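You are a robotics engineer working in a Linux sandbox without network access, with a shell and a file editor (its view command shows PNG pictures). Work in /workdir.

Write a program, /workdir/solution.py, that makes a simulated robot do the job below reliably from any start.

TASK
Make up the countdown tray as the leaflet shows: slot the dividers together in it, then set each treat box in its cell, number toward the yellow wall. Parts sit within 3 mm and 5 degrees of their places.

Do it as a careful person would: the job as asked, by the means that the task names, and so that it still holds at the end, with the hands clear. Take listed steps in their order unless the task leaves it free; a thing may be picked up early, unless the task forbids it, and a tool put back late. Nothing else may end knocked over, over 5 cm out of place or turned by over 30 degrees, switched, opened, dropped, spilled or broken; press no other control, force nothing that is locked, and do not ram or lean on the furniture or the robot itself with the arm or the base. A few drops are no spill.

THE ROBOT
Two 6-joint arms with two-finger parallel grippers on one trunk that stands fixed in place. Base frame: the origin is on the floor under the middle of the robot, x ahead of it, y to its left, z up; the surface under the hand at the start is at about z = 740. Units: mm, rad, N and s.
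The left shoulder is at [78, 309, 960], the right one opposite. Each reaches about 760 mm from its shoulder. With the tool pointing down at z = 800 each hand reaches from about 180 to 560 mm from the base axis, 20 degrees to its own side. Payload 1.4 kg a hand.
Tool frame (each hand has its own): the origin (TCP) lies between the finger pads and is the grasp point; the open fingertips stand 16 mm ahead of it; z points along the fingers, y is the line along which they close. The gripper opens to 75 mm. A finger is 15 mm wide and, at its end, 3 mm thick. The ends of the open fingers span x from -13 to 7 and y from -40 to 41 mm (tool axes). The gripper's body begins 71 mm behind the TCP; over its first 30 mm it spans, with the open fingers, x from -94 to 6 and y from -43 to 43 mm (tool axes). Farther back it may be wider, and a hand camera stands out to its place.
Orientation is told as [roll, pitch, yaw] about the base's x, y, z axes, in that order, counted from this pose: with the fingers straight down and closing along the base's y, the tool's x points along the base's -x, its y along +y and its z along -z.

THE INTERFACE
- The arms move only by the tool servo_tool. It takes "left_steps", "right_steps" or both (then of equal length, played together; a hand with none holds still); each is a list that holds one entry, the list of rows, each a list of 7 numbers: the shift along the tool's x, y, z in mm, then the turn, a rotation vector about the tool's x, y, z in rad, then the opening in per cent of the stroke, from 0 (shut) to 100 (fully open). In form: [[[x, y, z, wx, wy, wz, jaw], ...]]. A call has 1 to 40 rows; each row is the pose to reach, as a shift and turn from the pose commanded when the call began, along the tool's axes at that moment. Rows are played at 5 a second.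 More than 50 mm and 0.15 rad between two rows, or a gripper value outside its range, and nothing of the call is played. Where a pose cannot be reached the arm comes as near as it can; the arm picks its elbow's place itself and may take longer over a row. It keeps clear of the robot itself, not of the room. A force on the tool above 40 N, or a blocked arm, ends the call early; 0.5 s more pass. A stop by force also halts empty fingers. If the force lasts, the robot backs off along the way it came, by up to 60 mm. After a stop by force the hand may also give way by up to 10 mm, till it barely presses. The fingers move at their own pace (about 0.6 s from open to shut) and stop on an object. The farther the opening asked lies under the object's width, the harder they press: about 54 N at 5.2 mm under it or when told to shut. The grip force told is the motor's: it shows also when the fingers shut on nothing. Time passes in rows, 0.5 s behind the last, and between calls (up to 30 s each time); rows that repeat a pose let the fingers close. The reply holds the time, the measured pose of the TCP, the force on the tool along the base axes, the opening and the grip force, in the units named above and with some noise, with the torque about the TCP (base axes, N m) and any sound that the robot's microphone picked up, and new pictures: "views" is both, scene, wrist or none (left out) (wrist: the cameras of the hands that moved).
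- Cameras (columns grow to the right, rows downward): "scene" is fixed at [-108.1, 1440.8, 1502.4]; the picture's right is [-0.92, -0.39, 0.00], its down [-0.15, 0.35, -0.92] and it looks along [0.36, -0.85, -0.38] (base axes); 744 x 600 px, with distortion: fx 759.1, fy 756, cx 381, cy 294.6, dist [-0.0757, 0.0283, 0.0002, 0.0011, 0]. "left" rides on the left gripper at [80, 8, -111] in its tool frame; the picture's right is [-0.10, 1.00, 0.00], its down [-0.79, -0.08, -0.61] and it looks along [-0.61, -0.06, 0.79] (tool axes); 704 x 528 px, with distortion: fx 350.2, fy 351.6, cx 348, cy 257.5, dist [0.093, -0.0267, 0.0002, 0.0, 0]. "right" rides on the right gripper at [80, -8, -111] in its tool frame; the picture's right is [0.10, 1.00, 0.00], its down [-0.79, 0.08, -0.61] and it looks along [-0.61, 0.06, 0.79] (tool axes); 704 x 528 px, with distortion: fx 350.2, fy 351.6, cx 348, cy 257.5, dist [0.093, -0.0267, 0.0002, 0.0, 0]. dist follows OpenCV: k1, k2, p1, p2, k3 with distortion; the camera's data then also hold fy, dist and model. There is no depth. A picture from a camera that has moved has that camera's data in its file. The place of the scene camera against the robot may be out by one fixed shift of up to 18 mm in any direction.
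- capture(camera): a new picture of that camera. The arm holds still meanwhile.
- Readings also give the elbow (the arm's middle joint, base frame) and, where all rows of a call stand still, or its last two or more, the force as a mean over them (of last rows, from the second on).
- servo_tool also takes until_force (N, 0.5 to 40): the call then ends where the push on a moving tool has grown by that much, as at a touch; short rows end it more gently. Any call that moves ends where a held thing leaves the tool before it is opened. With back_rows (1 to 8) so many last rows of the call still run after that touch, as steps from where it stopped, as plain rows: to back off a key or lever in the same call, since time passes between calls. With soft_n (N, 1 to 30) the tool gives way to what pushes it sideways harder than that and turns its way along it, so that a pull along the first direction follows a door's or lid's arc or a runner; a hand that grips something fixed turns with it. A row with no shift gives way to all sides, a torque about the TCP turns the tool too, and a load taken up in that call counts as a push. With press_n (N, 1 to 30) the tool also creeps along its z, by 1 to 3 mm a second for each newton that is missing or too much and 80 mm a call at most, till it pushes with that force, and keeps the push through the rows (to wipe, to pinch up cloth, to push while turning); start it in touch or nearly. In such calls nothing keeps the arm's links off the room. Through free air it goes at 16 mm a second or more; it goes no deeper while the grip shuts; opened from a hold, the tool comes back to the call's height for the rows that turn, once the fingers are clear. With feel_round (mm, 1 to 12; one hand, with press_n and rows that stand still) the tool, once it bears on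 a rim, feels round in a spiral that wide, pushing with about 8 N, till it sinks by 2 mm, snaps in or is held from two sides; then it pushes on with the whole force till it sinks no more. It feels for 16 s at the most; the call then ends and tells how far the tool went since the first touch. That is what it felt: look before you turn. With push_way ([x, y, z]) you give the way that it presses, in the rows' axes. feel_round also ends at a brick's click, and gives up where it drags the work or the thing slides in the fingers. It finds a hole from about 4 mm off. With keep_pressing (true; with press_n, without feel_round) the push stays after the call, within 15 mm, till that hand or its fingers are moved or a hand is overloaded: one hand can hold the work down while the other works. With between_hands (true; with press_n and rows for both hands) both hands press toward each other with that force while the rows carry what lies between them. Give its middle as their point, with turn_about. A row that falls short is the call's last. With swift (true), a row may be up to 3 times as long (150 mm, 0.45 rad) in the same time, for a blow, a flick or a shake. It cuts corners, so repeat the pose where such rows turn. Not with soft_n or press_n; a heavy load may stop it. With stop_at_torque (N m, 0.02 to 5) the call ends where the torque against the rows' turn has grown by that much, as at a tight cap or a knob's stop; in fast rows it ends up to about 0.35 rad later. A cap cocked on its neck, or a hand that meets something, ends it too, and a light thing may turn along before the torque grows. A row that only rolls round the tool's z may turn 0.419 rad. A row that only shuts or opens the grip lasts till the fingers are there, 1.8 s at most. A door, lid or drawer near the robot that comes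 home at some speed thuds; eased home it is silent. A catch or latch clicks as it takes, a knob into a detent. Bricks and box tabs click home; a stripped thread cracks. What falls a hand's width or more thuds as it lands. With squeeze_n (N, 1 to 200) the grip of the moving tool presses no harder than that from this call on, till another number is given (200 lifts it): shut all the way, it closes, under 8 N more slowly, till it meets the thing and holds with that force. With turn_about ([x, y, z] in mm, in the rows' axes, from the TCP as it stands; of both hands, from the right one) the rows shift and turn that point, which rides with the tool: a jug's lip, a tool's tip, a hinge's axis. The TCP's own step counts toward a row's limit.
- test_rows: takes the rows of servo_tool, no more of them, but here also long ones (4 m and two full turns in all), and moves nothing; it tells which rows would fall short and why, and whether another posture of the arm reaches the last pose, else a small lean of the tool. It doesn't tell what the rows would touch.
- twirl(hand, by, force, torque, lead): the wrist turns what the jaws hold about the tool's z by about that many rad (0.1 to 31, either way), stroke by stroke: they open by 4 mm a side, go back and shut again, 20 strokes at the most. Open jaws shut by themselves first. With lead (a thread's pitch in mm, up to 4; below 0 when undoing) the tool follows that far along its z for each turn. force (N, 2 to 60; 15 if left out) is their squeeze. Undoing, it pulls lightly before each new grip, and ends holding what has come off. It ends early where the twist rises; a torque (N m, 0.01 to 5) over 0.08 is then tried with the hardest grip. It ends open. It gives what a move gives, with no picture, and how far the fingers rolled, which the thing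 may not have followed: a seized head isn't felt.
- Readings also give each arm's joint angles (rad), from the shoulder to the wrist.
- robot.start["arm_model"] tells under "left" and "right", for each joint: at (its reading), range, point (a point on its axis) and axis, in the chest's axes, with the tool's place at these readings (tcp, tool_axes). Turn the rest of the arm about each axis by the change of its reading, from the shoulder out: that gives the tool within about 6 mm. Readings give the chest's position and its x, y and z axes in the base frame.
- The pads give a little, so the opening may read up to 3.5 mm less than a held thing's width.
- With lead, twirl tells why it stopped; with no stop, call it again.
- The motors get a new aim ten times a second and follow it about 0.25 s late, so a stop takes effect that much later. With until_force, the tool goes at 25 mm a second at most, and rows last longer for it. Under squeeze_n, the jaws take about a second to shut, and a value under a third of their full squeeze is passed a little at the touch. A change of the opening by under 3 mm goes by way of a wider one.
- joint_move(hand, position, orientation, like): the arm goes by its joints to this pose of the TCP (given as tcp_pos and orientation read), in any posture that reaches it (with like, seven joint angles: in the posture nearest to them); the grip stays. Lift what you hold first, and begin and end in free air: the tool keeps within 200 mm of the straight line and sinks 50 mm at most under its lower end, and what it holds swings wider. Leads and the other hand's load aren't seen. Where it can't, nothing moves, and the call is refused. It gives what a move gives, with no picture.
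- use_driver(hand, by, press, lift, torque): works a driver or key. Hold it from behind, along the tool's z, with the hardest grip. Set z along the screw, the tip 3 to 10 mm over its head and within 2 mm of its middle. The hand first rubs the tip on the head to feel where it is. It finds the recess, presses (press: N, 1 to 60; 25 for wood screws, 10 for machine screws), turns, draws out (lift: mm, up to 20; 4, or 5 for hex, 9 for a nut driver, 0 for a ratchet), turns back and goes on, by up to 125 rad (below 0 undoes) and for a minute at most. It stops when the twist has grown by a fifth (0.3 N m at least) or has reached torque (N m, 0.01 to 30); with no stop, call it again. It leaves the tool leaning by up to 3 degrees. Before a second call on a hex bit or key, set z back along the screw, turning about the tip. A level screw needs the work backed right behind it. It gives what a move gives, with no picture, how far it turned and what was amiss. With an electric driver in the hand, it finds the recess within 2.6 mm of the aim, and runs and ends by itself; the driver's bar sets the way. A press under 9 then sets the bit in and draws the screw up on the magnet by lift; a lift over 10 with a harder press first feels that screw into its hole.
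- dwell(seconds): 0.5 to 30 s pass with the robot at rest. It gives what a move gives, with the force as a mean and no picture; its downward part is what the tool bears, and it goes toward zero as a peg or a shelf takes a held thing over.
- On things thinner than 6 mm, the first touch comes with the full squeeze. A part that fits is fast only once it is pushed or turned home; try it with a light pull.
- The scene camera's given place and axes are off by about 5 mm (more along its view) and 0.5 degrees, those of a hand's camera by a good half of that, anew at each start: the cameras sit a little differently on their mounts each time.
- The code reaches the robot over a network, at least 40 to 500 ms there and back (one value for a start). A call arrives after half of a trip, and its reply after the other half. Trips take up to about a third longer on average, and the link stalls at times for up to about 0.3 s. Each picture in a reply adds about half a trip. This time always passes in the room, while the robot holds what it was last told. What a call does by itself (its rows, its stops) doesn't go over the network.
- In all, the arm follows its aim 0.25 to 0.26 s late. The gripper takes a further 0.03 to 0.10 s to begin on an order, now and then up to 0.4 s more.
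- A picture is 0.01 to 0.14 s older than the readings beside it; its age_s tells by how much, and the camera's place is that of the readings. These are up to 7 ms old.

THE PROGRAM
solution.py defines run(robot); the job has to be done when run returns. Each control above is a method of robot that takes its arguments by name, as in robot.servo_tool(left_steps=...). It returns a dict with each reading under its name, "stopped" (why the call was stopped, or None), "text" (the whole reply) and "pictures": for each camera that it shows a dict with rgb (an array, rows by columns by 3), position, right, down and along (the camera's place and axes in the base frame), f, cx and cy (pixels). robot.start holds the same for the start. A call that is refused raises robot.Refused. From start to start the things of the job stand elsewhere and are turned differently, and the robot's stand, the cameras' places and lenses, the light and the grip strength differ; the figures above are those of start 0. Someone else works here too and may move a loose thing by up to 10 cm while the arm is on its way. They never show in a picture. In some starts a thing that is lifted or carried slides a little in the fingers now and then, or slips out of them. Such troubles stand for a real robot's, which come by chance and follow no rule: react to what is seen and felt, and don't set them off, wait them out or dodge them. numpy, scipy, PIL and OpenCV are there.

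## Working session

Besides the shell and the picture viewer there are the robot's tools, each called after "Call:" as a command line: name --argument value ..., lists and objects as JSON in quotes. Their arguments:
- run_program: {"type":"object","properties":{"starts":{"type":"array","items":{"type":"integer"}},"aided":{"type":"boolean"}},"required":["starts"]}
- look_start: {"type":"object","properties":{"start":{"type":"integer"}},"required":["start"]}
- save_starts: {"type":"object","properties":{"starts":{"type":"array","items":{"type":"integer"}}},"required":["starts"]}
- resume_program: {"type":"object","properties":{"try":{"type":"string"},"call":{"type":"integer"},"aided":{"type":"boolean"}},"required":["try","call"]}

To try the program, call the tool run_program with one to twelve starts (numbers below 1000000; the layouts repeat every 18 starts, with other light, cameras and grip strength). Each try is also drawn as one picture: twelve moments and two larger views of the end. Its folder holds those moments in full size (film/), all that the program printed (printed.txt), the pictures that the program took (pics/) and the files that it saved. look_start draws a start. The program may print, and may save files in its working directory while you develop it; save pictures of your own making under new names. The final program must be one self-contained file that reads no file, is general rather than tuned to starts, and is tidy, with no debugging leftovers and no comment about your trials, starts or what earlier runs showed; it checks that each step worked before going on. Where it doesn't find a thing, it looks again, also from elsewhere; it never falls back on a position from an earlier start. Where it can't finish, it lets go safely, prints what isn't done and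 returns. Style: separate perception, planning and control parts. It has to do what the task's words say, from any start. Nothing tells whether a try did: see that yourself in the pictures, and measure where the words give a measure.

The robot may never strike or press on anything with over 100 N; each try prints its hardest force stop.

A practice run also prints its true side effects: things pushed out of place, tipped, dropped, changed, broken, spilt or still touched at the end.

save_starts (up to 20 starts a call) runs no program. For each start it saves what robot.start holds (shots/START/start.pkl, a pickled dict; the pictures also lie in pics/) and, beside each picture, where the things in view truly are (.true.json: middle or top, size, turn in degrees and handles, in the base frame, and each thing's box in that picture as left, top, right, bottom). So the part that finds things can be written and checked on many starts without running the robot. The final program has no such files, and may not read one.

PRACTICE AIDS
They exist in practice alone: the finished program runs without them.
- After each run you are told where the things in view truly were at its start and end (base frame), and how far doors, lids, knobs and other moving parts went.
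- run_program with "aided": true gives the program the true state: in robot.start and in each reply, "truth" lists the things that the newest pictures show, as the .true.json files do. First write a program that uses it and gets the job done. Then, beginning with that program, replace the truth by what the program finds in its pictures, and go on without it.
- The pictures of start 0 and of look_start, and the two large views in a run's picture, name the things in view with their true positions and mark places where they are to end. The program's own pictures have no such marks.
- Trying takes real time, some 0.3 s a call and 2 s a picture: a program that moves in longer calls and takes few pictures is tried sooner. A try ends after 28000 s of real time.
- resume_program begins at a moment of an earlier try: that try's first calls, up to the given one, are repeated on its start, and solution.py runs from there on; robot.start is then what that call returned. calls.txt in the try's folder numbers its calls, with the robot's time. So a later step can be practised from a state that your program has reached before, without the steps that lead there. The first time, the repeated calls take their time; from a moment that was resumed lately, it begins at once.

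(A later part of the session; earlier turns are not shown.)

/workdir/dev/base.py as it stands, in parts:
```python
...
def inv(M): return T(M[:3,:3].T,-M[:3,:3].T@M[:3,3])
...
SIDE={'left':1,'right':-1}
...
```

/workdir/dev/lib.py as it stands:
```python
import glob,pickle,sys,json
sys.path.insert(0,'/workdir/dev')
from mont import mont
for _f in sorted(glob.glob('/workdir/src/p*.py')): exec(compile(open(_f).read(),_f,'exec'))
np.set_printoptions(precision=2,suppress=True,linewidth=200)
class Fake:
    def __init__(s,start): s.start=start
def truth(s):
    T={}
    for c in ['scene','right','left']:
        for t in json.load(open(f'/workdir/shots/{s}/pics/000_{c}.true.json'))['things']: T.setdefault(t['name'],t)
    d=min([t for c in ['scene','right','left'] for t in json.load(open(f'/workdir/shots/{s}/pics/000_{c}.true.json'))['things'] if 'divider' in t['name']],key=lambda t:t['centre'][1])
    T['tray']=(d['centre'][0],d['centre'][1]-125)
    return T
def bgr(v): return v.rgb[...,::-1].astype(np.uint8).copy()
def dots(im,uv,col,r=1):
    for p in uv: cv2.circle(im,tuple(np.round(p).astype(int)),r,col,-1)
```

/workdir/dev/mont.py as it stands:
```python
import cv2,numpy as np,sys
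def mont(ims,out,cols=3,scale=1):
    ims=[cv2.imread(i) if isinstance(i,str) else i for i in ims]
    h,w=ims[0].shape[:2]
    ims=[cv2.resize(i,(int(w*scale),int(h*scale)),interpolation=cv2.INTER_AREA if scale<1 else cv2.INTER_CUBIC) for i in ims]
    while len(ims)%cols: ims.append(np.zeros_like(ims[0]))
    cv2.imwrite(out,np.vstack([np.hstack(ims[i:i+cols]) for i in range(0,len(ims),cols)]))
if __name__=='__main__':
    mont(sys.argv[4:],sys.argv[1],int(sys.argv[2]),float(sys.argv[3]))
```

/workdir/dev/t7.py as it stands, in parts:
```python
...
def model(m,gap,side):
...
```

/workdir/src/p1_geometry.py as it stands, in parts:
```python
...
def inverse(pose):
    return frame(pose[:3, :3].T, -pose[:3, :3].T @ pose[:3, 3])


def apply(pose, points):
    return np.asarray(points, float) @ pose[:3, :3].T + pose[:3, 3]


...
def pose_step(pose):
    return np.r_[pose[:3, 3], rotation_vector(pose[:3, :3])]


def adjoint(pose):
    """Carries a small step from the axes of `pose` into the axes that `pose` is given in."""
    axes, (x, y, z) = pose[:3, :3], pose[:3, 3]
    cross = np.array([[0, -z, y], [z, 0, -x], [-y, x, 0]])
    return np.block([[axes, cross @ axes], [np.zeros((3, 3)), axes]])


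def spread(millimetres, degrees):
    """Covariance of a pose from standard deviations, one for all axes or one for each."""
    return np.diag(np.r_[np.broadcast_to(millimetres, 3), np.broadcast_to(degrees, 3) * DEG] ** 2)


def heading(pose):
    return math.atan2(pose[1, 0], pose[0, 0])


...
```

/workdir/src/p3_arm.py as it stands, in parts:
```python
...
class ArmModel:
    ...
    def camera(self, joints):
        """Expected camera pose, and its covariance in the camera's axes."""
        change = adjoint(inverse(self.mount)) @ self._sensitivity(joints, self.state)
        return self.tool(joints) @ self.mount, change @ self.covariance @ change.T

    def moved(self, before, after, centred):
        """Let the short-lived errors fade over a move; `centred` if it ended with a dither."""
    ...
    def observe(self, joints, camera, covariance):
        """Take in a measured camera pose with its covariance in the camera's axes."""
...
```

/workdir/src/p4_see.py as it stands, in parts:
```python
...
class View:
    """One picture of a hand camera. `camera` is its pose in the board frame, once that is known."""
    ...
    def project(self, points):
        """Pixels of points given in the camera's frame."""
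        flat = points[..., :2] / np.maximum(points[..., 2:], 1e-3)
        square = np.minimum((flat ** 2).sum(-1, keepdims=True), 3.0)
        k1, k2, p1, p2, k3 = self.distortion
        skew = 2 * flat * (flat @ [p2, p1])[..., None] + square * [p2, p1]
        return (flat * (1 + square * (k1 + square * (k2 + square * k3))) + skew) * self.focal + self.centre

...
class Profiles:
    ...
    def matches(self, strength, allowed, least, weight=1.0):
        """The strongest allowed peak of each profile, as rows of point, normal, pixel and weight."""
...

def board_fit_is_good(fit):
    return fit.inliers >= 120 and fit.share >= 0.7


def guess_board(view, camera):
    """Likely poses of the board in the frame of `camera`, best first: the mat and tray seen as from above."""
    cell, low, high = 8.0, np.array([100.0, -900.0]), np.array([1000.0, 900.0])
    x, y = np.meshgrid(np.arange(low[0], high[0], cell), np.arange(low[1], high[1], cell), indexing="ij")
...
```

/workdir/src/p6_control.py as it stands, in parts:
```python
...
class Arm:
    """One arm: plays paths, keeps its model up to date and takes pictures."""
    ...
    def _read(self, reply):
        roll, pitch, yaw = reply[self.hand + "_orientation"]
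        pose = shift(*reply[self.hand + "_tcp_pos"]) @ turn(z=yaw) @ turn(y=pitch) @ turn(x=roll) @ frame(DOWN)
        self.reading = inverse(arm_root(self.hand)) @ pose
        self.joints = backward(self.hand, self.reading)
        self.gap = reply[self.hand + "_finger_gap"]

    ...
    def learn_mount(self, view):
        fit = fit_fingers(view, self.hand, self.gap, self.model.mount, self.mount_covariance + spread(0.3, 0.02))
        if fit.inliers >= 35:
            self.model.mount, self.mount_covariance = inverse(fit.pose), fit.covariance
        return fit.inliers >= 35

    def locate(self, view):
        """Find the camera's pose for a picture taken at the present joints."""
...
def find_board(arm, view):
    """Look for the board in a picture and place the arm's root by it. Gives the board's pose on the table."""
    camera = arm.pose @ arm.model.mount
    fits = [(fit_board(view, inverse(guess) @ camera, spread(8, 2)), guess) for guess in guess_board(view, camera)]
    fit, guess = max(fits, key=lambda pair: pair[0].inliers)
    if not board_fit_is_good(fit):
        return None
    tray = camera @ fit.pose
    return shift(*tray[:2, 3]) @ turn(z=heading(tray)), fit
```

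View /workdir/start0/pics/000_scene.png

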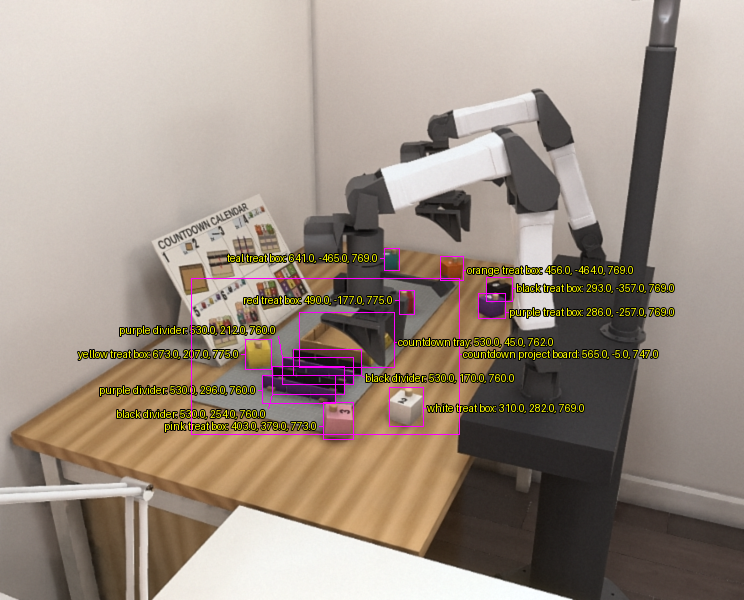

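```bash
cd /workdir; ls runs/004_start12/pics runs/003_start15/pics | head -100; cat shots/0/pics/000_scene.true.json | head -c 5000; cat solution.py | head -120
```

```text
runs/003_start15/pics:
000_left.json
000_left.png
000_right.json
000_right.png
000_scene.json
000_scene.png
002_left.json
002_left.png
004_left.json
004_left.png
007_left.json
007_left.png
009_left.json
009_left.png
011_left.json
011_left.png
014_left.json
014_left.png
016_left.json
016_left.png
019_left.json
019_left.png
021_left.json
021_left.png
024_left.json
024_left.png
027_left.json
027_left.png
086_left.json
086_left.png
089_left.json
089_left.png
091_left.json
091_left.png
093_left.json
093_left.png

runs/004_start12/pics:
000_left.json
000_left.png
000_right.json
000_right.png
000_scene.json
000_scene.png
004_left.json
004_left.png
006_left.json
006_left.png
009_left.json
009_left.png
011_left.json
011_left.png
014_left.json
014_left.png
017_left.json
017_left.png
019_left.json
019_left.png
022_left.json
022_left.png
024_left.json
024_left.png
027_left.json
027_left.png
030_left.json
030_left.png
034_left.json
034_left.png
037_left.json
037_left.png
040_left.json
040_left.png
042_left.json
042_left.png
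045_left.json
045_left.png
047_left.json
047_left.png
050_left.json
050_left.png
062_left.json
062_left.png
071_left.json
071_left.png
080_left.json
080_left.png
090_left.json
090_left.png
099_left.json
099_left.png
108_left.json
108_left.png
117_left.json
117_left.png
126_left.json
126_left.png
135_left.json
135_left.png
144_left.json
{"time_s": 0.0, "things": [{"name": "black divider", "centre": [530.0, 170.0, 760.0], "size": [161.0, 3.0, 28.0], "yaw": 0.0, "tilt": 0, "foot_top_z": [746.0, 774.0], "box": [293, 349, 361, 375]}, {"name": "purple divider", "centre": [530.0, 212.0, 760.0], "size": [161.0, 3.0, 28.0], "yaw": 0.0, "tilt": 0, "foot_top_z": [746.0, 774.0], "box": [282, 357, 353, 384]}, {"name": "black divider", "centre": [530.0, 254.0, 760.0], "size": [161.0, 3.0, 28.0], "yaw": 0.0, "tilt": 0, "foot_top_z": [746.0, 774.0], "box": [272, 366, 344, 394]}, {"name": "purple divider", "centre": [530.0, 296.0, 760.0], "size": [161.0, 3.0, 28.0], "yaw": 0.0, "tilt": 0, "foot_top_z": [746.0, 774.0], "box": [262, 375, 335, 403]}, {"name": "orange treat box", "centre": [456.0, -464.0, 769.0], "size": [47.0, 47.0, 58.0], "yaw": 135.0, "tilt": 0, "foot_top_z": [740.0, 797.0], "box": [440, 256, 463, 280]}, {"name": "white treat box", "centre": [310.0, 282.0, 769.0], "size": [47.0, 47.0, 58.0], "yaw": 172.0, "tilt": 0, "foot_top_z": [740.0, 797.0], "box": [389, 387, 423, 426]}, {"name": "purple treat box", "centre": [286.0, -257.0, 769.0], "size": [47.0, 47.0, 58.0], "yaw": 57.0, "tilt": 0, "foot_top_z": [740.0, 797.0], "box": [478, 293, 505, 318]}, {"name": "yellow treat box", "centre": [673.0, 207.0, 775.0], "size": [47.0, 47.0, 58.0], "yaw": 38.0, "tilt": 0, "foot_top_z": [746.0, 803.0], "box": [245, 339, 271, 369]}, {"name": "red treat box", "centre": [490.0, -177.0, 775.0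], "size": [47.0, 47.0, 58.0], "yaw": 28.0, "tilt": 0, "foot_top_z": [746.0, 803.0], "box": [399, 290, 414, 314]}, {"name": "teal treat box", "centre": [641.0, -465.0, 769.0], "size": [47.0, 47.0, 58.0], "yaw": 117.0, "tilt": 0, "foot_top_z": [740.0, 797.0], "box": [384, 248, 399, 270]}, {"name": "pink treat box", "centre": [403.0, 379.0, 773.0], "size": [47.0, 47.0, 58.0], "yaw": -62.0, "tilt": 9, "foot_top_z": [740.0, 807.0], "box": [323, 402, 353, 439]}, {"name": "black treat box", "centre": [293.0, -357.0, 769.0], "size": [47.0, 47.0, 58.0], "yaw": 148.0, "tilt": 0, "foot_top_z": [740.0, 797.0], "box": [486, 277, 512, 301]}, {"name": "countdown project board", "centre": [565.0, -5.0, 747.0], "size": [800.0, 300.0, 14.0], "yaw": -90.0, "tilt": 0, "foot_top_z": [740.0, 754.0], "box": [191, 278, 459, 434]}, {"name": "countdown tray", "centre": [530.0, 45.0, 762.0], "size": [169.0, 169.0, 32.0], "yaw": -90.0, "tilt": 0, "foot_top_z": [746.0, 778.0], "box": [299, 312, 394, 367]}]}import numpy as np, pickle, math
from scipy.spatial.transform import Rotation as Rot
DOWN=np.diag([-1.,1,-1])
def rpy2R(o): return Rot.from_euler('xyz',o).as_matrix()@DOWN
def T(R,p):
    M=np.eye(4);M[:3,:3]=R;M[:3,3]=p;return M
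def inv(M): return T(M[:3,:3].T,-M[:3,:3].T@M[:3,3])
def tool(r,h): return T(rpy2R(r[h+'_orientation']),r[h+'_tcp_pos'])
def cam(p): return T(np.array([p['right'],p['down'],p['along']]).T,p['position'])
def rv(v): return Rot.from_rotvec(v).as_matrix()
def logR(R): return Rot.from_matrix(R).as_rotvec()
def pose(p,yaw=0,pitch=0,roll=0):
    # pitch>0: fingers point forward (away from the camera side)
    return T(rv([0,0,math.radians(yaw)])@rv([0,-math.radians(pitch),0])@rv([math.radians(roll),0,0])@DOWN,p)
class R:
    def __init__(s,robot):
        s.r=robot;s.last=robot.start;s.log=[('start',{},robot.start)]
        s.cmd={h:tool(robot.start,h) for h in('left','right')};s.jaw={'left':100,'right':100}
    def call(s,name,**k):
        r=getattr(s.r,name)(**k);s.log.append((name,k,dict(r),{h:s.cmd[h].copy() for h in s.cmd}))
        if 'left_tcp_pos' in r: s.last=r
        return r
    def move(s,h,goal,jaw=None,v=30,w=0.12,hold=0,**k):
        if jaw is None: jaw=s.jaw[h]
        s.jaw[h]=jaw
        while True:
            D=inv(s.cmd[h])@goal;d=D[:3,3];a=logR(D[:3,:3])
            n=max(1,int(math.ceil(max(np.linalg.norm(d)/v,np.linalg.norm(a)/w))))
            m=min(n,40-hold)
            rows=[[*map(float,d*i/n),*map(float,a*i/n),jaw] for i in range(1,m+1)]
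            rows+=[rows[-1]]*hold
            s.cmd[h]=s.cmd[h]@T(rv(a*m/n),d*m/n)
            r=s.call('servo_tool',**{h+'_steps':[rows]},**k)
            if m==n or r['stopped']: return r
    def err(s,h):
        M=tool(s.last,h);return (M[:3,3]-s.cmd[h][:3,3]).round(1),np.degrees(logR(M[:3,:3]@s.cmd[h][:3,:3].T)).round(2)
    def snap(s,h): return s.call('capture',camera=h)
    def save(s): pickle.dump(s.log,open('log.pkl','wb'))
SIDE={'left':1,'right':-1}
LO=np.array([-2.583,-1.536,0.035,-1.536,0.035,-2.059]);HI=np.array([3.019,2.059,3.054,1.536,3.107,2.059])
L1=264.;L2=math.hypot(60,245);A2=math.atan2(60,245)
def joints(r,h): return np.delete(np.array(r[h+'_joint angles']),2)
def fk(h,q):
    s=SIDE[h];Z=rv([0,0,-s*q[0]]);a=q[1]+q[2]+q[3];b=q[1]+q[2]-A2
    u=np.array([math.sin(a),0,math.cos(a)]);e=np.array([math.cos(a),0,-math.sin(a)])
    W=np.array([20+L1*math.sin(q[1])+L2*math.sin(b),0,L1*math.cos(q[1])+L2*math.cos(b)])+74*u
    z=math.sin(q[4])*u+np.array([0,-s*math.cos(q[4]),0]);x=rv(-s*q[5]*z)@e
    return T(Z@np.array([x,np.cross(z,x),z]).T,Z@(W+166.3*z+44*x)+[60,300*s,960])
def ik(h,M):
    s=SIDE[h];W=M[:3,3]-166.3*M[:3,2]-44*M[:3,0]-[60,300*s,960]
    phi=math.atan2(W[1],W[0]);Z=rv([0,0,-phi]);W=Z@W;z=Z@M[:3,2];x=Z@M[:3,0]
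    q5=math.acos(np.clip(-s*z[1],-1,1));a=math.atan2(z[0],z[2])%(2*math.pi)
    dx=W[0]-74*math.sin(a)-20;dz=W[2]-74*math.cos(a);d=math.hypot(dx,dz)
    c=(d*d-L1*L1-L2*L2)/(2*L1*L2)
    if abs(c)>1: return None
    el=math.acos(c);q2=math.atan2(dx,dz)-math.atan2(L2*math.sin(el),L1+L2*c);q3=el+A2
    e=np.array([math.cos(a),0,-math.sin(a)]);q6=-s*math.atan2(np.cross(e,x)@z,e@x)
    return np.array([-s*phi,q2,q3,a-q2-q3,q5,q6])
def okq(q,m=0.05): return q is not None and np.all(q>LO+m) and np.all(q<HI-m) and q[2]>A2+0.3
def _rows(s,h,poses,jaw=None,**k):
    if jaw is None: jaw=s.jaw[h]
    s.jaw[h]=jaw;rows=[]
    for M in poses:
        D=inv(s.cmd[h])@M;rows.append([*map(float,D[:3,3]),*map(float,logR(D[:3,:3])),jaw])
    s.cmd[h]=poses[-1].copy()
    return s.call('servo_tool',**{h+'_steps':[rows]},**k)
R.rows=_rows
def _jmove(s,h,goal,**k):
    q0=ik(h,s.cmd[h]);q1=ik(h,goal);n=int(max(np.abs(q1-q0).max()/0.06,np.linalg.norm(goal[:3,3]-s.cmd[h][:3,3])/25,np.linalg.norm(logR(goal[:3,:3].T@s.cmd[h][:3,:3]))/0.1))+1
    P=[fk(h,q0+(q1-q0)*i/n) for i in range(1,n+1)]+[goal]
    while P:
        r=s.rows(h,P[:40],**k);P=P[40:]
    return r
R.jmove=_jmove
def run(robot):
    import time
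    a=R(robot);rng=np.random.default_rng(1)
    tr=np.array([480,45.])
    try:
        for h in ['left','right']:
            s=SIDE[h];n=0;t0=time.time()
            home=a.cmd[h].copy()
            if h=='left': a.jmove('right',pose((280,-430,980)))
            while n<18:
                yaw=rng.uniform(-100,40)*s;pitch=rng.uniform(-5,35);z=rng.uniform(850,960)
                M=pose((0,0,z),yaw,pitch,rng.uniform(-8,8))
                c=M@np.array([80,0,-111,1]);d=M[:3,:3]@np.array([-0.35,0,0.94])
                hit=c[:3]+d*(760-c[2])/d[2]
                M[:2,3]=tr+rng.uniform(-40,40,2)+[0,s*rng.uniform(0,120)]-hit[:2]
                if not okq(ik(h,M)) or c[2]<900: continue
                n+=1
                r=a.jmove(h,M);a.snap(h)
                print(h,M[:3,3].round(),round(yaw),round(pitch),r['stopped'],a.err(h))
            print('real',time.time()-t0)
            if h=='left':
                M=pose((500,80,880),-20,15);a.jmove(h,M);q=ik(h,M)
                a.log.append(('mark','stair',{}))
                for i,st in enumerate([1]*15+[-1]*30+[1]*25):
                    q=q+0.002*st*np.array([1,1,-1,1,1,1]);a.rows(h,[fk(h,q)])
                    if i%7==6: a.snap(h)
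                print('real',time.time()-t0)
                a.log.append(('mark','dither',{}))
                q0=ik(h,M)
                for amps in [[.016,.014,.012,.010,.008,.006,.004,.002],[.016,.016,.013,.013,.010,.010,.007,.007],[.03,.025,.02,.016,.013,.01,.007,.004]]:
                  for rep in [1,2]:
                    E=[]
                    for i in range(8):
                        q=q0+rng.uniform(-.015,.015,6);P=[]
                        for k,A in enumerate(amps): P+=[fk(h,q+A*(-1)**k*np.array([.8,1,-1,1,.6,.6]))]*rep
                        r=a.rows(h,P+[fk(h,q)]);E.append(np.r_[(ik(h,tool(r,h))-q)*1000,a.err(h)[0]])
                    print(amps,rep,np.mean(E,0).round(1),np.std(E,0).round(1))
                a.log.append(('mark','end',{}))
                a.jmove(h,pose((280,430,980)))
        h='right'
        a.jmove(h,pose((430,-30,880),0,10),jaw=0)
        a.move(h,pose((430,10,830),0,10));a.snap(h)
        r=a.move(h,pose((430,10,785),0,10),v=10,until_force=8);print(r['text']);a.snap(h)
        r=a.move(h,pose((430,-60,785),0,10),v=3,until_force=15);print(r['text']);a.snap(h)
    finally:
        a.save()
```

```bash
cd /workdir; ls runs/004_start12/pics/*.png | tail -50 | tr '\n' ' '; python dev/mont.py pics/a.png 2 1 runs/004_start12/pics/0{04,14,30,47}_left.png
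```

```text
runs/004_start12/pics/000_scene.png runs/004_start12/pics/004_left.png runs/004_start12/pics/006_left.png runs/004_start12/pics/009_left.png runs/004_start12/pics/011_left.png runs/004_start12/pics/014_left.png runs/004_start12/pics/017_left.png runs/004_start12/pics/019_left.png runs/004_start12/pics/022_left.png runs/004_start12/pics/024_left.png runs/004_start12/pics/027_left.png runs/004_start12/pics/030_left.png runs/004_start12/pics/034_left.png runs/004_start12/pics/037_left.png runs/004_start12/pics/040_left.png runs/004_start12/pics/042_left.png runs/004_start12/pics/045_left.png runs/004_start12/pics/047_left.png runs/004_start12/pics/050_left.png runs/004_start12/pics/062_left.png runs/004_start12/pics/071_left.png runs/004_start12/pics/080_left.png runs/004_start12/pics/090_left.png runs/004_start12/pics/099_left.png runs/004_start12/pics/108_left.png runs/004_start12/pics/117_left.png runs/004_start12/pics/126_left.png runs/004_start12/pics/135_left.png runs/004_start12/pics/144_left.png runs/004_start12/pics/207_right.png runs/004_start12/pics/209_right.png runs/004_start12/pics/211_right.png runs/004_start12/pics/213_right.png runs/004_start12/pics/215_right.png runs/004_start12/pics/218_right.png runs/004_start12/pics/220_right.png runs/004_start12/pics/222_right.png runs/004_start12/pics/224_right.png runs/004_start12/pics/226_right.png runs/004_start12/pics/229_right.png runs/004_start12/pics/231_right.png runs/004_start12/pics/233_right.png runs/004_start12/pics/235_right.png runs/004_start12/pics/238_right.png runs/004_start12/pics/240_right.png runs/004_start12/pics/242_right.png runs/004_start12/pics/244_right.png runs/004_start12/pics/247_right.png runs/004_start12/pics/249_right.png runs/004_start12/pics/252_right.png 
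```

View /workdir/pics/a.png

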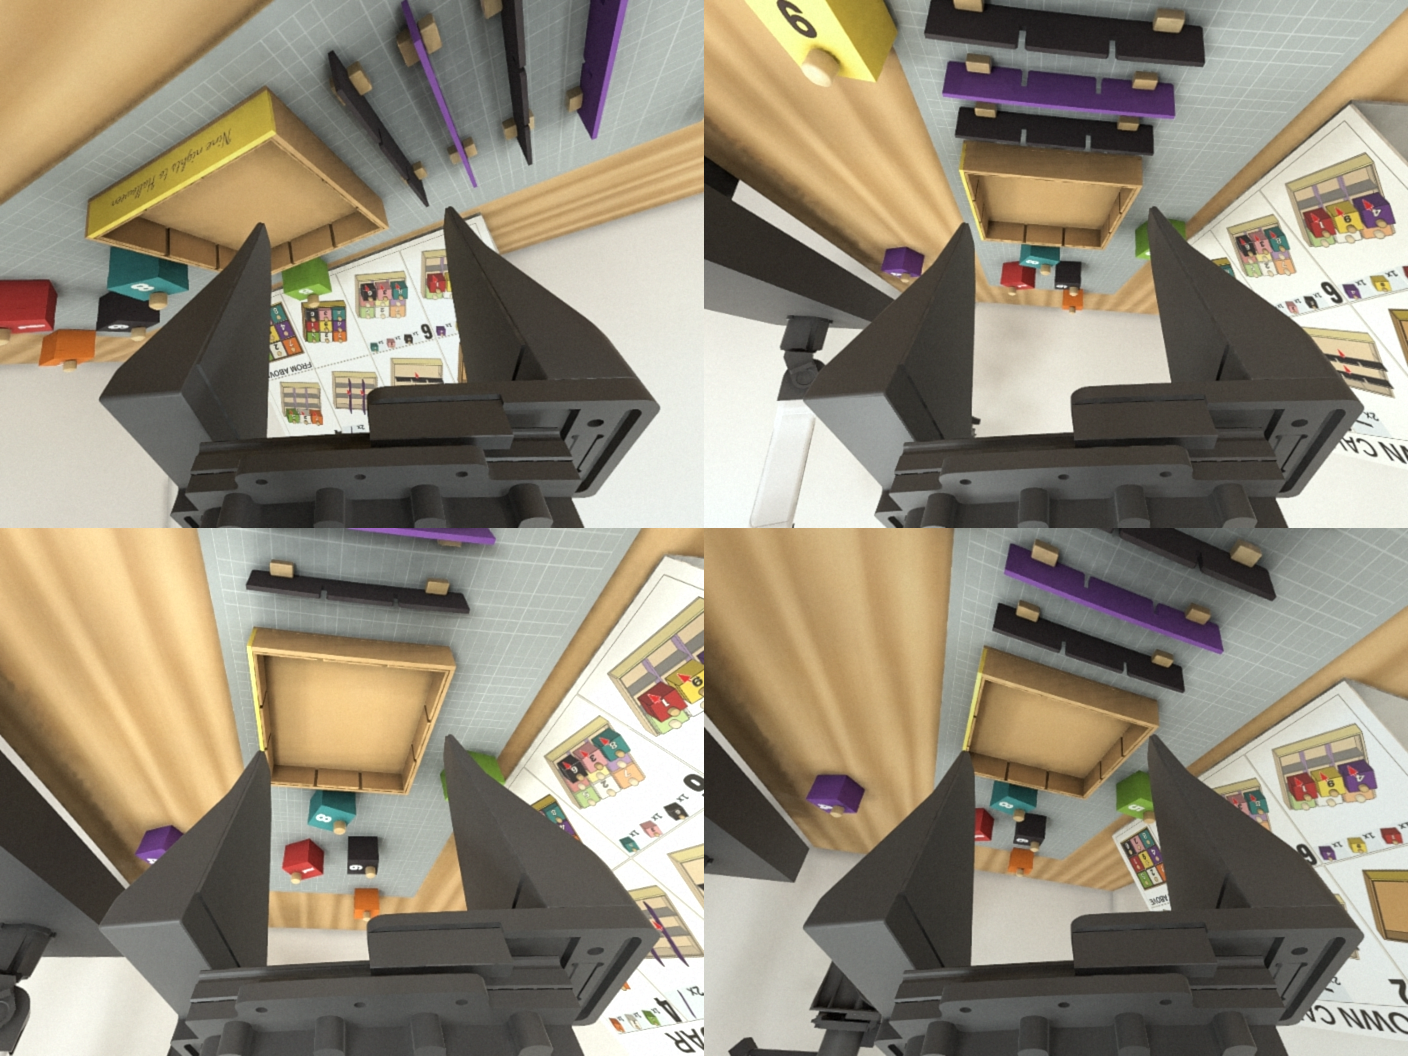

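```bash
cd /workdir; python - <<'E'
import re
s=open('src/p4_see.py').read()
s=s.replace('''def board_fit_is_good(fit):
    return fit.inliers >= 120 and fit.share >= 0.7
''','''def board_fit_is_good(fit):
    return fit.inliers >= 120 and fit.share >= 0.7


def tray_inliers(fit):
    return int(((np.abs(fit.errors) < 0.8) & (fit.matches[:, 2] > 1)).sum())
''')
open('src/p4_see.py','w').write(s)
s=open('src/p6_control.py').read()
s=s.replace('''    if not board_fit_is_good(fit):
        return None
    tray =''','''    if not board_fit_is_good(fit) or tray_inliers(fit) < 35:
        return None
    tray =''')
open('src/p6_control.py','w').write(s)
E
cat > dev/t9.py <<'E'
exec(open('/workdir/dev/lib.py').read())
import time
L=pickle.load(open(sys.argv[1]+'/log.pkl','rb'))
d=L[0][2];arms={h:Arm(Fake(d),h) for h in SIDE}
for h,a in arms.items(): print(a.learn_mount(View(d['pictures'][h])))
found={h:False for h in SIDE};out=[]
for i,e in enumerate(L):
    if e[0]=='mark': continue
    r=e[2]
    for h,a in arms.items():
        if e[0]=='servo_tool' and h+'_tcp_pos' in r and h+'_steps' in e[1]:
            b=a.joints;a._read(r);a.model.moved(b,a.joints,False)
        if e[0]=='capture' and e[1]['camera']==h:
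            v=View(r['pictures'][h])
            if not found[h]:
                b=find_board(a,v)
                if b is None: print(i,'no board');continue
                print('board',b[0][:2,3],heading(b[0])/DEG,b[1].inliers,tray_inliers(b[1]))
                a.model.root=inverse(b[0])@a.model.root;found[h]=True
                f=b[1];cov=np.linalg.inv(f.information + np.linalg.inv(spread(100, 30)))
                a.model.observe(a.joints,inverse(f.pose),adjoint(f.pose)@cov@adjoint(f.pose).T)
            p0=a.pose;c0=a.model.camera(a.joints)[1];t0=time.time();a.locate(v)
            s=pose_step(inverse(p0)@a.pose);s2=pose_step(inverse(a.pose)@inverse(v.fit.pose)@inverse(a.model.mount))
            print(i,h,v.on_board,v.fit.inliers,tray_inliers(v.fit),round(v.fit.share,2),'surprise',s[:3],s[3:]/DEG,'exp',np.sqrt(np.diag(c0))[:3],'left',s2[:3],round(time.time()-t0,2))
            if v.on_board: out.append((i,h,v.camera))
for a in arms.values(): print(a.model.state[:3],a.model.state[3:15]/DEG,a.model.state[15:18],a.model.state[18:21]/DEG)
pickle.dump(out,open(sys.argv[1]+'/cams.pkl','wb'))
E
python dev/t9.py runs/004_start12
```

```text
True
True
board [479.45  39.56] -0.5081684320041349 735 42
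3 left True 734 42 0.92 surprise [-0.    0.01  0.  ] [0. 0. 0.] exp [0.32 0.35 0.2 ] left [-0.    0.01  0.  ] 0.06
5 left True 866 72 0.93 surprise [ 0.72 -0.32 -1.14] [-0.1   0.17 -0.04] exp [2.9  2.74 1.55] left [ 0.01 -0.   -0.01] 0.08
7 left True 736 105 0.97 surprise [ 0.48 -0.49 -0.23] [-0.03  0.11  0.05] exp [0.93 0.88 0.84] left [ 0.01 -0.03 -0.01] 0.07
9 left True 833 78 0.99 surprise [ 0.62 -0.08 -0.25] [ 0.02  0.01 -0.09] exp [0.99 0.79 0.89] left [ 0.05  0.01 -0.01] 0.07
11 left True 639 126 0.99 surprise [0.74 0.98 0.47] [-0.02  0.05 -0.  ] exp [1.44 1.45 1.48] left [0.02 0.05 0.06] 0.08
13 left True 973 97 0.99 surprise [-0.42  0.84  0.44] [-0.15  0.01  0.08] exp [1.34 1.33 1.13] left [0.01 0.04 0.04] 0.06
15 left True 1286 111 0.96 surprise [ 0.51  0.1  -0.22] [-0.03 -0.02 -0.06] exp [0.97 0.82 0.69] left [ 0.06 -0.02  0.  ] 0.07
17 left True 772 118 0.97 surprise [ 0.02 -0.06 -0.06] [-0.05 -0.06  0.05] exp [0.88 0.89 0.88] left [ 0.02 -0.02 -0.  ] 0.06
19 left True 734 119 0.97 surprise [-0.38 -0.26 -0.23] [-0.02 -0.11 -0.  ] exp [0.79 0.82 0.88] left [ 0.02 -0.08 -0.03] 0.07
21 left True 716 53 0.93 surprise [-0.2   0.16  0.45] [ 0.03 -0.06 -0.04] exp [0.77 0.72 0.65] left [0.03 0.02 0.08] 0.06
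23 left True 869 111 1.0 surprise [ 2.34  0.88 -0.41] [-0.06  0.09 -0.33] exp [0.75 0.83 0.83] left [ 0.02 -0.01 -0.03] 0.07
26 left True 573 81 0.94 surprise [ 0.05  0.19 -0.14] [-0.09 -0.03  0.06] exp [0.72 0.82 0.92] left [-0.01 -0.05 -0.08] 0.06
28 left True 1368 116 0.97 surprise [-0.12  0.38  0.26] [-0.01  0.05 -0.03] exp [0.84 0.78 0.64] left [-0.03  0.02  0.  ] 0.07
30 left True 669 97 0.97 surprise [ 0.46 -0.72  0.28] [ 0.09  0.11 -0.02] exp [0.77 0.81 0.77] left [-0.01 -0.   -0.03] 0.07
32 left True 1071 75 0.99 surprise [ 0.06 -0.03  0.48] [-0.02  0.1   0.08] exp [0.71 0.67 0.67] left [-0.05  0.01  0.03] 0.08
34 left True 709 70 0.93 surprise [-0.27 -0.3  -0.47] [ 0.09 -0.08 -0.03] exp [0.83 0.66 0.57] left [-0.    0.05 -0.07] 0.06
36 left True 776 107 0.99 surprise [ 0.08 -0.14  0.53] [ 0.04  0.05 -0.01] exp [0.66 0.68 0.77] left [ 0.01 -0.02  0.08] 0.07
38 left True 1094 77 0.95 surprise [-0.07  0.11  0.27] [ 0.03  0.   -0.01] exp [0.73 0.62 0.55] left [-0.    0.03  0.03] 0.07
48 left True 835 91 0.99 surprise [ 0.08 -0.43 -0.37] [0.01 0.   0.04] exp [0.92 0.62 0.54] left [-0.   -0.02 -0.04] 0.06
56 left True 824 90 0.98 surprise [-0.07 -0.1  -0.24] [ 0.05 -0.02 -0.05] exp [0.86 0.49 0.43] left [-0.01  0.   -0.04] 0.05
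64 left True 823 96 0.98 surprise [ 0.13  0.35 -0.21] [-0.07  0.01 -0.06] exp [0.85 0.47 0.41] left [ 0.05 -0.08 -0.04] 0.05
72 left True 817 95 0.98 surprise [ 0.15 -0.07  0.13] [-0.04  0.05  0.03] exp [0.85 0.49 0.43] left [-0.02 -0.01 -0.  ] 0.05
80 left True 817 88 0.98 surprise [ 0.25 -0.28  0.18] [-0.    0.05  0.  ] exp [0.85 0.49 0.42] left [-0.01 -0.03  0.  ] 0.05
88 left True 824 86 0.98 surprise [-0.17 -0.21  0.03] [ 0.   -0.03 -0.02] exp [0.84 0.48 0.41] left [ 0.01 -0.06  0.02] 0.05
96 left True 840 73 0.98 surprise [ 0.1  -0.49 -0.08] [0.05 0.02 0.07] exp [0.84 0.48 0.42] left [-0.03  0.06 -0.02] 0.05
104 left True 846 87 0.98 surprise [-0.07 -0.01 -0.27] [0.02 0.   0.06] exp [0.85 0.49 0.42] left [-0.05  0.07 -0.05] 0.06
112 left True 850 88 0.98 surprise [ 0.07 -0.03 -0.1 ] [-0.01  0.    0.02] exp [0.85 0.49 0.42] left [ 0.02 -0.01 -0.02] 0.06
120 left True 820 90 0.99 surprise [-0.17  0.02 -0.35] [ 0.02 -0.02 -0.03] exp [0.84 0.48 0.42] left [-0.03  0.   -0.06] 0.06
board [483.03  33.63] -2.112133836607533 748 66
173 right True 746 65 0.96 surprise [0.01 0.   0.01] [ 0. -0. -0.] exp [0.46 0.56 0.21] left [0.01 0.   0.01] 0.06
175 right True 543 40 0.94 surprise [0.14 1.05 0.34] [ 0.67  0.19 -0.35] exp [2.17 1.68 1.74] left [0.01 0.02 0.03] 0.07
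177 right True 365 44 0.89 surprise [-0.06 -0.55  0.12] [ 0.06 -0.1   0.03] exp [1.12 0.79 0.69] left [0.06 0.04 0.04] 0.05
179 right True 1159 93 0.98 surprise [-2.2   0.31 -0.09] [-0.05 -0.27  0.12] exp [1.67 1.5  1.2 ] left [-0.02  0.01 -0.01] 0.06
181 right True 1154 95 0.97 surprise [ 0.76 -0.66  0.6 ] [0.1  0.05 0.05] exp [1.03 0.96 0.74] left [0.03 0.01 0.03] 0.06
183 right True 390 53 0.95 surprise [-0.31 -0.32  0.23] [ 0.15 -0.05  0.01] exp [1.02 0.79 0.78] left [-0.01  0.13  0.08] 0.05
185 right True 600 75 0.92 surprise [-0.48 -0.14  0.51] [-0.03 -0.01 -0.03] exp [1.04 0.83 0.74] left [-0.01 -0.04  0.07] 0.06
187 right True 739 81 0.93 surprise [0.68 1.41 0.56] [-0.08  0.15 -0.11] exp [0.9  0.65 0.56] left [-0.01  0.09  0.07] 0.07
189 right True 738 48 0.96 surprise [-0.27 -0.16  0.03] [0.05 0.   0.  ] exp [0.84 0.63 0.52] left [-0.03  0.03 -0.  ] 0.07
191 right True 783 103 0.97 surprise [ 0.16 -0.21  0.02] [ 0.04 -0.13 -0.04] exp [0.93 0.93 1.04] left [ 0.07 -0.01  0.02] 0.07
193 right True 436 56 0.88 surprise [-0.04 -0.28 -0.23] [ 0.03 -0.04  0.04] exp [0.85 0.69 0.64] left [-0.   -0.01 -0.04] 0.05
195 right True 875 55 0.95 surprise [-0.08 -0.3   0.27] [-0.01  0.04 -0.07] exp [0.91 0.73 0.62] left [-0.04 -0.06  0.  ] 0.06
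197 right True 486 95 0.97 surprise [-0.22 -0.27  0.39] [-0.03 -0.03  0.07] exp [0.8  0.71 0.81] left [-0.04 -0.06  0.04] 0.05
199 right True 700 116 0.94 surprise [ 1.28  0.3  -0.42] [ 0.05  0.02 -0.13] exp [0.76 0.73 0.83] left [ 0.1   0.05 -0.02] 0.06
201 right True 367 59 0.88 surprise [ 0.05 -0.15  0.02] [-0.03  0.01  0.02] exp [0.81 0.73 0.71] left [ 0.01 -0.1  -0.04] 0.05
203 right True 1016 67 0.93 surprise [ 0.02  0.16 -0.11] [-0.1   0.05  0.03] exp [0.86 0.67 0.6 ] left [-0.04 -0.01 -0.04] 0.06
205 right True 567 52 0.93 surprise [ 0.01 -0.17 -0.02] [ 0.05 -0.02  0.06] exp [0.76 0.79 0.57] left [0.03 0.08 0.01] 0.06
207 right True 653 51 0.93 surprise [0.44 2.49 0.  ] [-0.15  0.03 -0.3 ] exp [0.86 0.6  0.53] left [-0.02  0.03 -0.01] 0.06
210 right True 692 91 0.95 surprise [ 0.05  0.31 -0.02] [-0.05  0.04 -0.06] exp [0.82 0.71 0.65] left [-0.01 -0.01 -0.01] 0.06
212 right True 604 83 0.94 surprise [ 0.66  0.23 -0.02] [ 0.02  0.02 -0.07] exp [0.7  0.51 0.48] left [ 0.05 -0.02 -0.  ] 0.06
214 right True 654 37 0.96 surprise [ 0.06 -0.36  0.23] [0.05 0.02 0.02] exp [0.79 0.64 0.6 ] left [ 0.01 -0.01  0.02] 0.05
[ 7.77 -2.59 -4.35] [ 0.03 -0.94 -0.91  0.43 -0.81  2.16  1.36  0.37  0.55  0.23  0.36  0.43] [ 0.23 -0.34  0.15] [-0.03 -0.02  0.02]
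[-17.02   4.11  -1.78] [-0.18 -1.29 -2.44  0.56 -0.21 -1.45 -1.33 -2.03  0.5   0.09  0.32  0.64] [ 0.17  0.42 -0.38] [-0.18 -0.26 -0.06]
```

```bash
cd /workdir; cat > dev/t10.py <<'E'
exec(open('/workdir/dev/lib.py').read())
run=sys.argv[1]
L=pickle.load(open(run+'/log.pkl','rb'));C=pickle.load(open(run+'/cams.pkl','rb'))
V=[]
for i,h,c in C:
    v=View(L[i][2]['pictures'][h]);v.camera=c;v.i=i;v.h=h;V.append(v)
def rect(v,o,u,w,ur,wr,res=0.1):
    a,b=np.meshgrid(np.arange(*ur,res),np.arange(*wr,res))
    P=np.array(o)+a[...,None]*np.array(u)+b[...,None]*np.array(w)
    px=v.project(apply(inverse(v.camera),P)).astype(np.float32)
    return cv2.remap(v.rgb,px,None,cv2.INTER_CUBIC).clip(0,255).astype(np.uint8)[...,::-1].copy()
E
cat > dev/t11.py <<'E'
exec(open('/workdir/dev/t10.py').read())
for v in V: print(v.i,v.h,v.camera[:3,3].round())
E
python dev/t11.py runs/004_start12; sed -i 's/^        if e\[0\]==.servo_tool. and h+._tcp_pos. in r and h+._steps. in e\[1\]:/        if h+"_tcp_pos" in r and i:/' dev/t9.py; python dev/t9.py runs/003_start15 | cut -c1-150;  python dev/t11.py runs/003_start15; cat runs/004_start12/*.txt | grep -i -A30 "truly" | head -50
```

```text
3 left [-211.  173.  171.]
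5 left [-104.  165.  193.]
7 left [-84. 185. 212.]
9 left [-112.  193.  298.]
11 left [ -9. 365. 209.]
13 left [-108.   82.  277.]
15 left [-130.   83.  300.]
17 left [-204.  -41.  256.]
19 left [-290.  -51.  250.]
21 left [-195.  160.  193.]
23 left [-19. 235. 295.]
26 left [-258.  -94.  254.]
28 left [-112.   68.  307.]
30 left [-16. 161. 202.]
32 left [-116.  279.  246.]
34 left [-132.   93.  210.]
36 left [-80. 304. 245.]
38 left [-190.  155.  277.]
48 left [-80.  73. 220.]
56 left [-82.  68. 219.]
64 left [-82.  67. 217.]
72 left [-80.  72. 217.]
80 left [-78.  78. 219.]
88 left [-75.  84. 221.]
96 left [-76.  85. 223.]
104 left [-77.  81. 223.]
112 left [-79.  75. 222.]
120 left [-81.  71. 218.]
173 right [-141. -168.  275.]
175 right [-211. -154.  181.]
177 right [-166. -108.  156.]
179 right [-124.  -29.  285.]
181 right [-113.  -77.  276.]
183 right [-112. -183.  169.]
185 right [-113. -161.  289.]
187 right [-183. -132.  286.]
189 right [-168. -145.  234.]
191 right [-245.   37.  235.]
193 right [-136. -189.  217.]
195 right [ -92. -198.  256.]
197 right [ -66. -247.  223.]
199 right [-263.  -29.  222.]
201 right [-144. -246.  193.]
203 right [-135. -138.  249.]
205 right [-235. -212.  250.]
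207 right [-140. -143.  237.]
210 right [-156.  -48.  180.]
212 right [-155.  -46.  166.]
214 right [-157. -114.  167.]
True
True
2 no board
4 no board
board [473.75  86.12] -1.7253946028297793 1266 101
6 left True 1266 101 0.95 surprise [ 0. -0.  0.] [-0. -0. -0.] exp [0.23 0.31 0.14] left [ 0. -0.  0.] 0.06
8 left True 1110 100 0.95 surprise [ 0.34 -0.76 -0.24] [-0.06  0.04 -0.01] exp [1.4  0.97 0.7 ] left [ 0.   -0.02 -0.01] 0.06
10 left True 738 92 0.99 surprise [-0.02 -2.1  -0.28] [ 0.28  0.04 -0.08] exp [1.41 0.72 0.66] left [-0.02 -0.03 -0.02] 0.05
12 left True 618 90 0.98 surprise [-0.05 -0.16  0.61] [ 0.1  -0.25 -0.07] exp [1.49 1.56 1.14] left [ 0.   -0.01  0.03] 0.06
14 left True 870 101 0.99 surprise [0.04 0.41 0.58] [-0.01 -0.07 -0.08] exp [0.74 0.99 0.74] left [ 0.04 -0.01  0.12] 0.06
16 left True 786 101 0.98 surprise [ 0.16 -0.04 -0.2 ] [-0.02  0.01 -0.03] exp [0.92 0.84 0.72] left [ 0.   -0.01 -0.02] 0.06
18 left True 514 90 0.92 surprise [-0.14 -0.3   0.1 ] [-0.16  0.01 -0.05] exp [1.02 0.77 0.77] left [-0.   -0.04  0.01] 0.05
20 left True 621 79 0.95 surprise [ 0.04 -0.46  0.35] [-0.12 -0.04 -0.02] exp [1.46 1.   1.2 ] left [ 0.   -0.02  0.03] 0.06
22 left True 878 47 0.99 surprise [ 0.25 -0.28  0.41] [-0.08 -0.06  0.04] exp [1.04 1.19 0.96] left [ 0.04 -0.03  0.06] 0.05
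73 left True 1182 63 0.96 surprise [-0.14  0.57 -0.12] [-0.06 -0.05  0.01] exp [0.86 0.65 0.58] left [0.02 0.02 0.01] 0.05
75 left True 1192 60 0.96 surprise [ 0.08 -0.06 -0.02] [-0.01 -0.    0.03] exp [0.68 0.33 0.24] left [0.03 0.02 0.  ] 0.06
77 left True 1197 63 0.96 surprise [ 0.02 -0.19  0.17] [0.04 0.02 0.03] exp [0.65 0.31 0.25] left [-0.04  0.05  0.06] 0.06
79 left True 1143 65 0.96 surprise [-0.09 -0.03  0.03] [0.01 0.   0.01] exp [0.64 0.28 0.23] left [-0.06  0.02  0.01] 0.05
[ 2.38  2.06 -0.14] [-0.2  -1.04 -2.59  0.07  0.92 -0.59  3.23  2.56  0.61  0.16  0.45  0.42] [-0.25  0.11  0.23] [-0.19 -0.14 -0.04]
[0. 0. 0.] [ 0.   -1.2   0.    0.    0.    0.    0.    0.    0.65  0.2   0.45  0.5 ] [0. 0. 0.] [0. 0. 0.]
6 left [-131.    5.  260.]
8 left [-106.   33.  214.]
10 left [-75.  30. 179.]
12 left [  4.  79. 194.]
14 left [  4. 117. 244.]
16 left [-102.   57.  185.]
18 left [-129.  -33.  152.]
20 left [  3. 222. 154.]
22 left [-96.  82. 253.]
73 left [-116.  103.  238.]
75 left [-116.  103.  238.]
77 left [-116.  103.  237.]
79 left [-116.  103.  237.]
```

```bash
cd /workdir; cat > dev/t11.py <<'E'
exec(open('/workdir/dev/t10.py').read())
D={v.i:v for v in V}
def grid(im,ur,wr,res,us,ws):
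    for u in us: cv2.line(im,(int(round((u-ur[0])/res)),0),(int(round((u-ur[0])/res)),12),(0,0,255),1)
    for w in ws: cv2.line(im,(0,int(round((w-wr[0])/res))),(12,int(round((w-wr[0])/res))),(0,0,255),1)
    return im
ims=[]
for i in (10,12):
    ur=(-90,90);wr=(-90,90);res=.25
    ims.append(grid(rect(D[i],(0,0,32),(0,-1,0),(-1,0,0),ur,wr,res),ur,wr,res,(-84.5,84.5,-26.5,26.5),(-84.5,84.5,-26.5,26.5)))
mont(ims,'pics/a.png',2,1)
ims=[]
for i,o,u in ((18,(78.5,0,0),(0,-1,0)),(16,(78.5,0,0),(0,-1,0)),(20,(0,-78.5,0),(-1,0,0)),(14,(0,-78.5,0),(-1,0,0))):
    ur=(-90,90);wr=(-40,8);res=.125
    ims.append(grid(rect(D[i],o,u,(0,0,-1),ur,wr,res),ur,wr,res,(-84.5,84.5,-26.5,26.5,-78.5,78.5),(0,-3,-32,-30)))
mont(ims,'pics/b.png',1,1)
E
python dev/t11.py runs/003_start15
```

```text
(no output)
```

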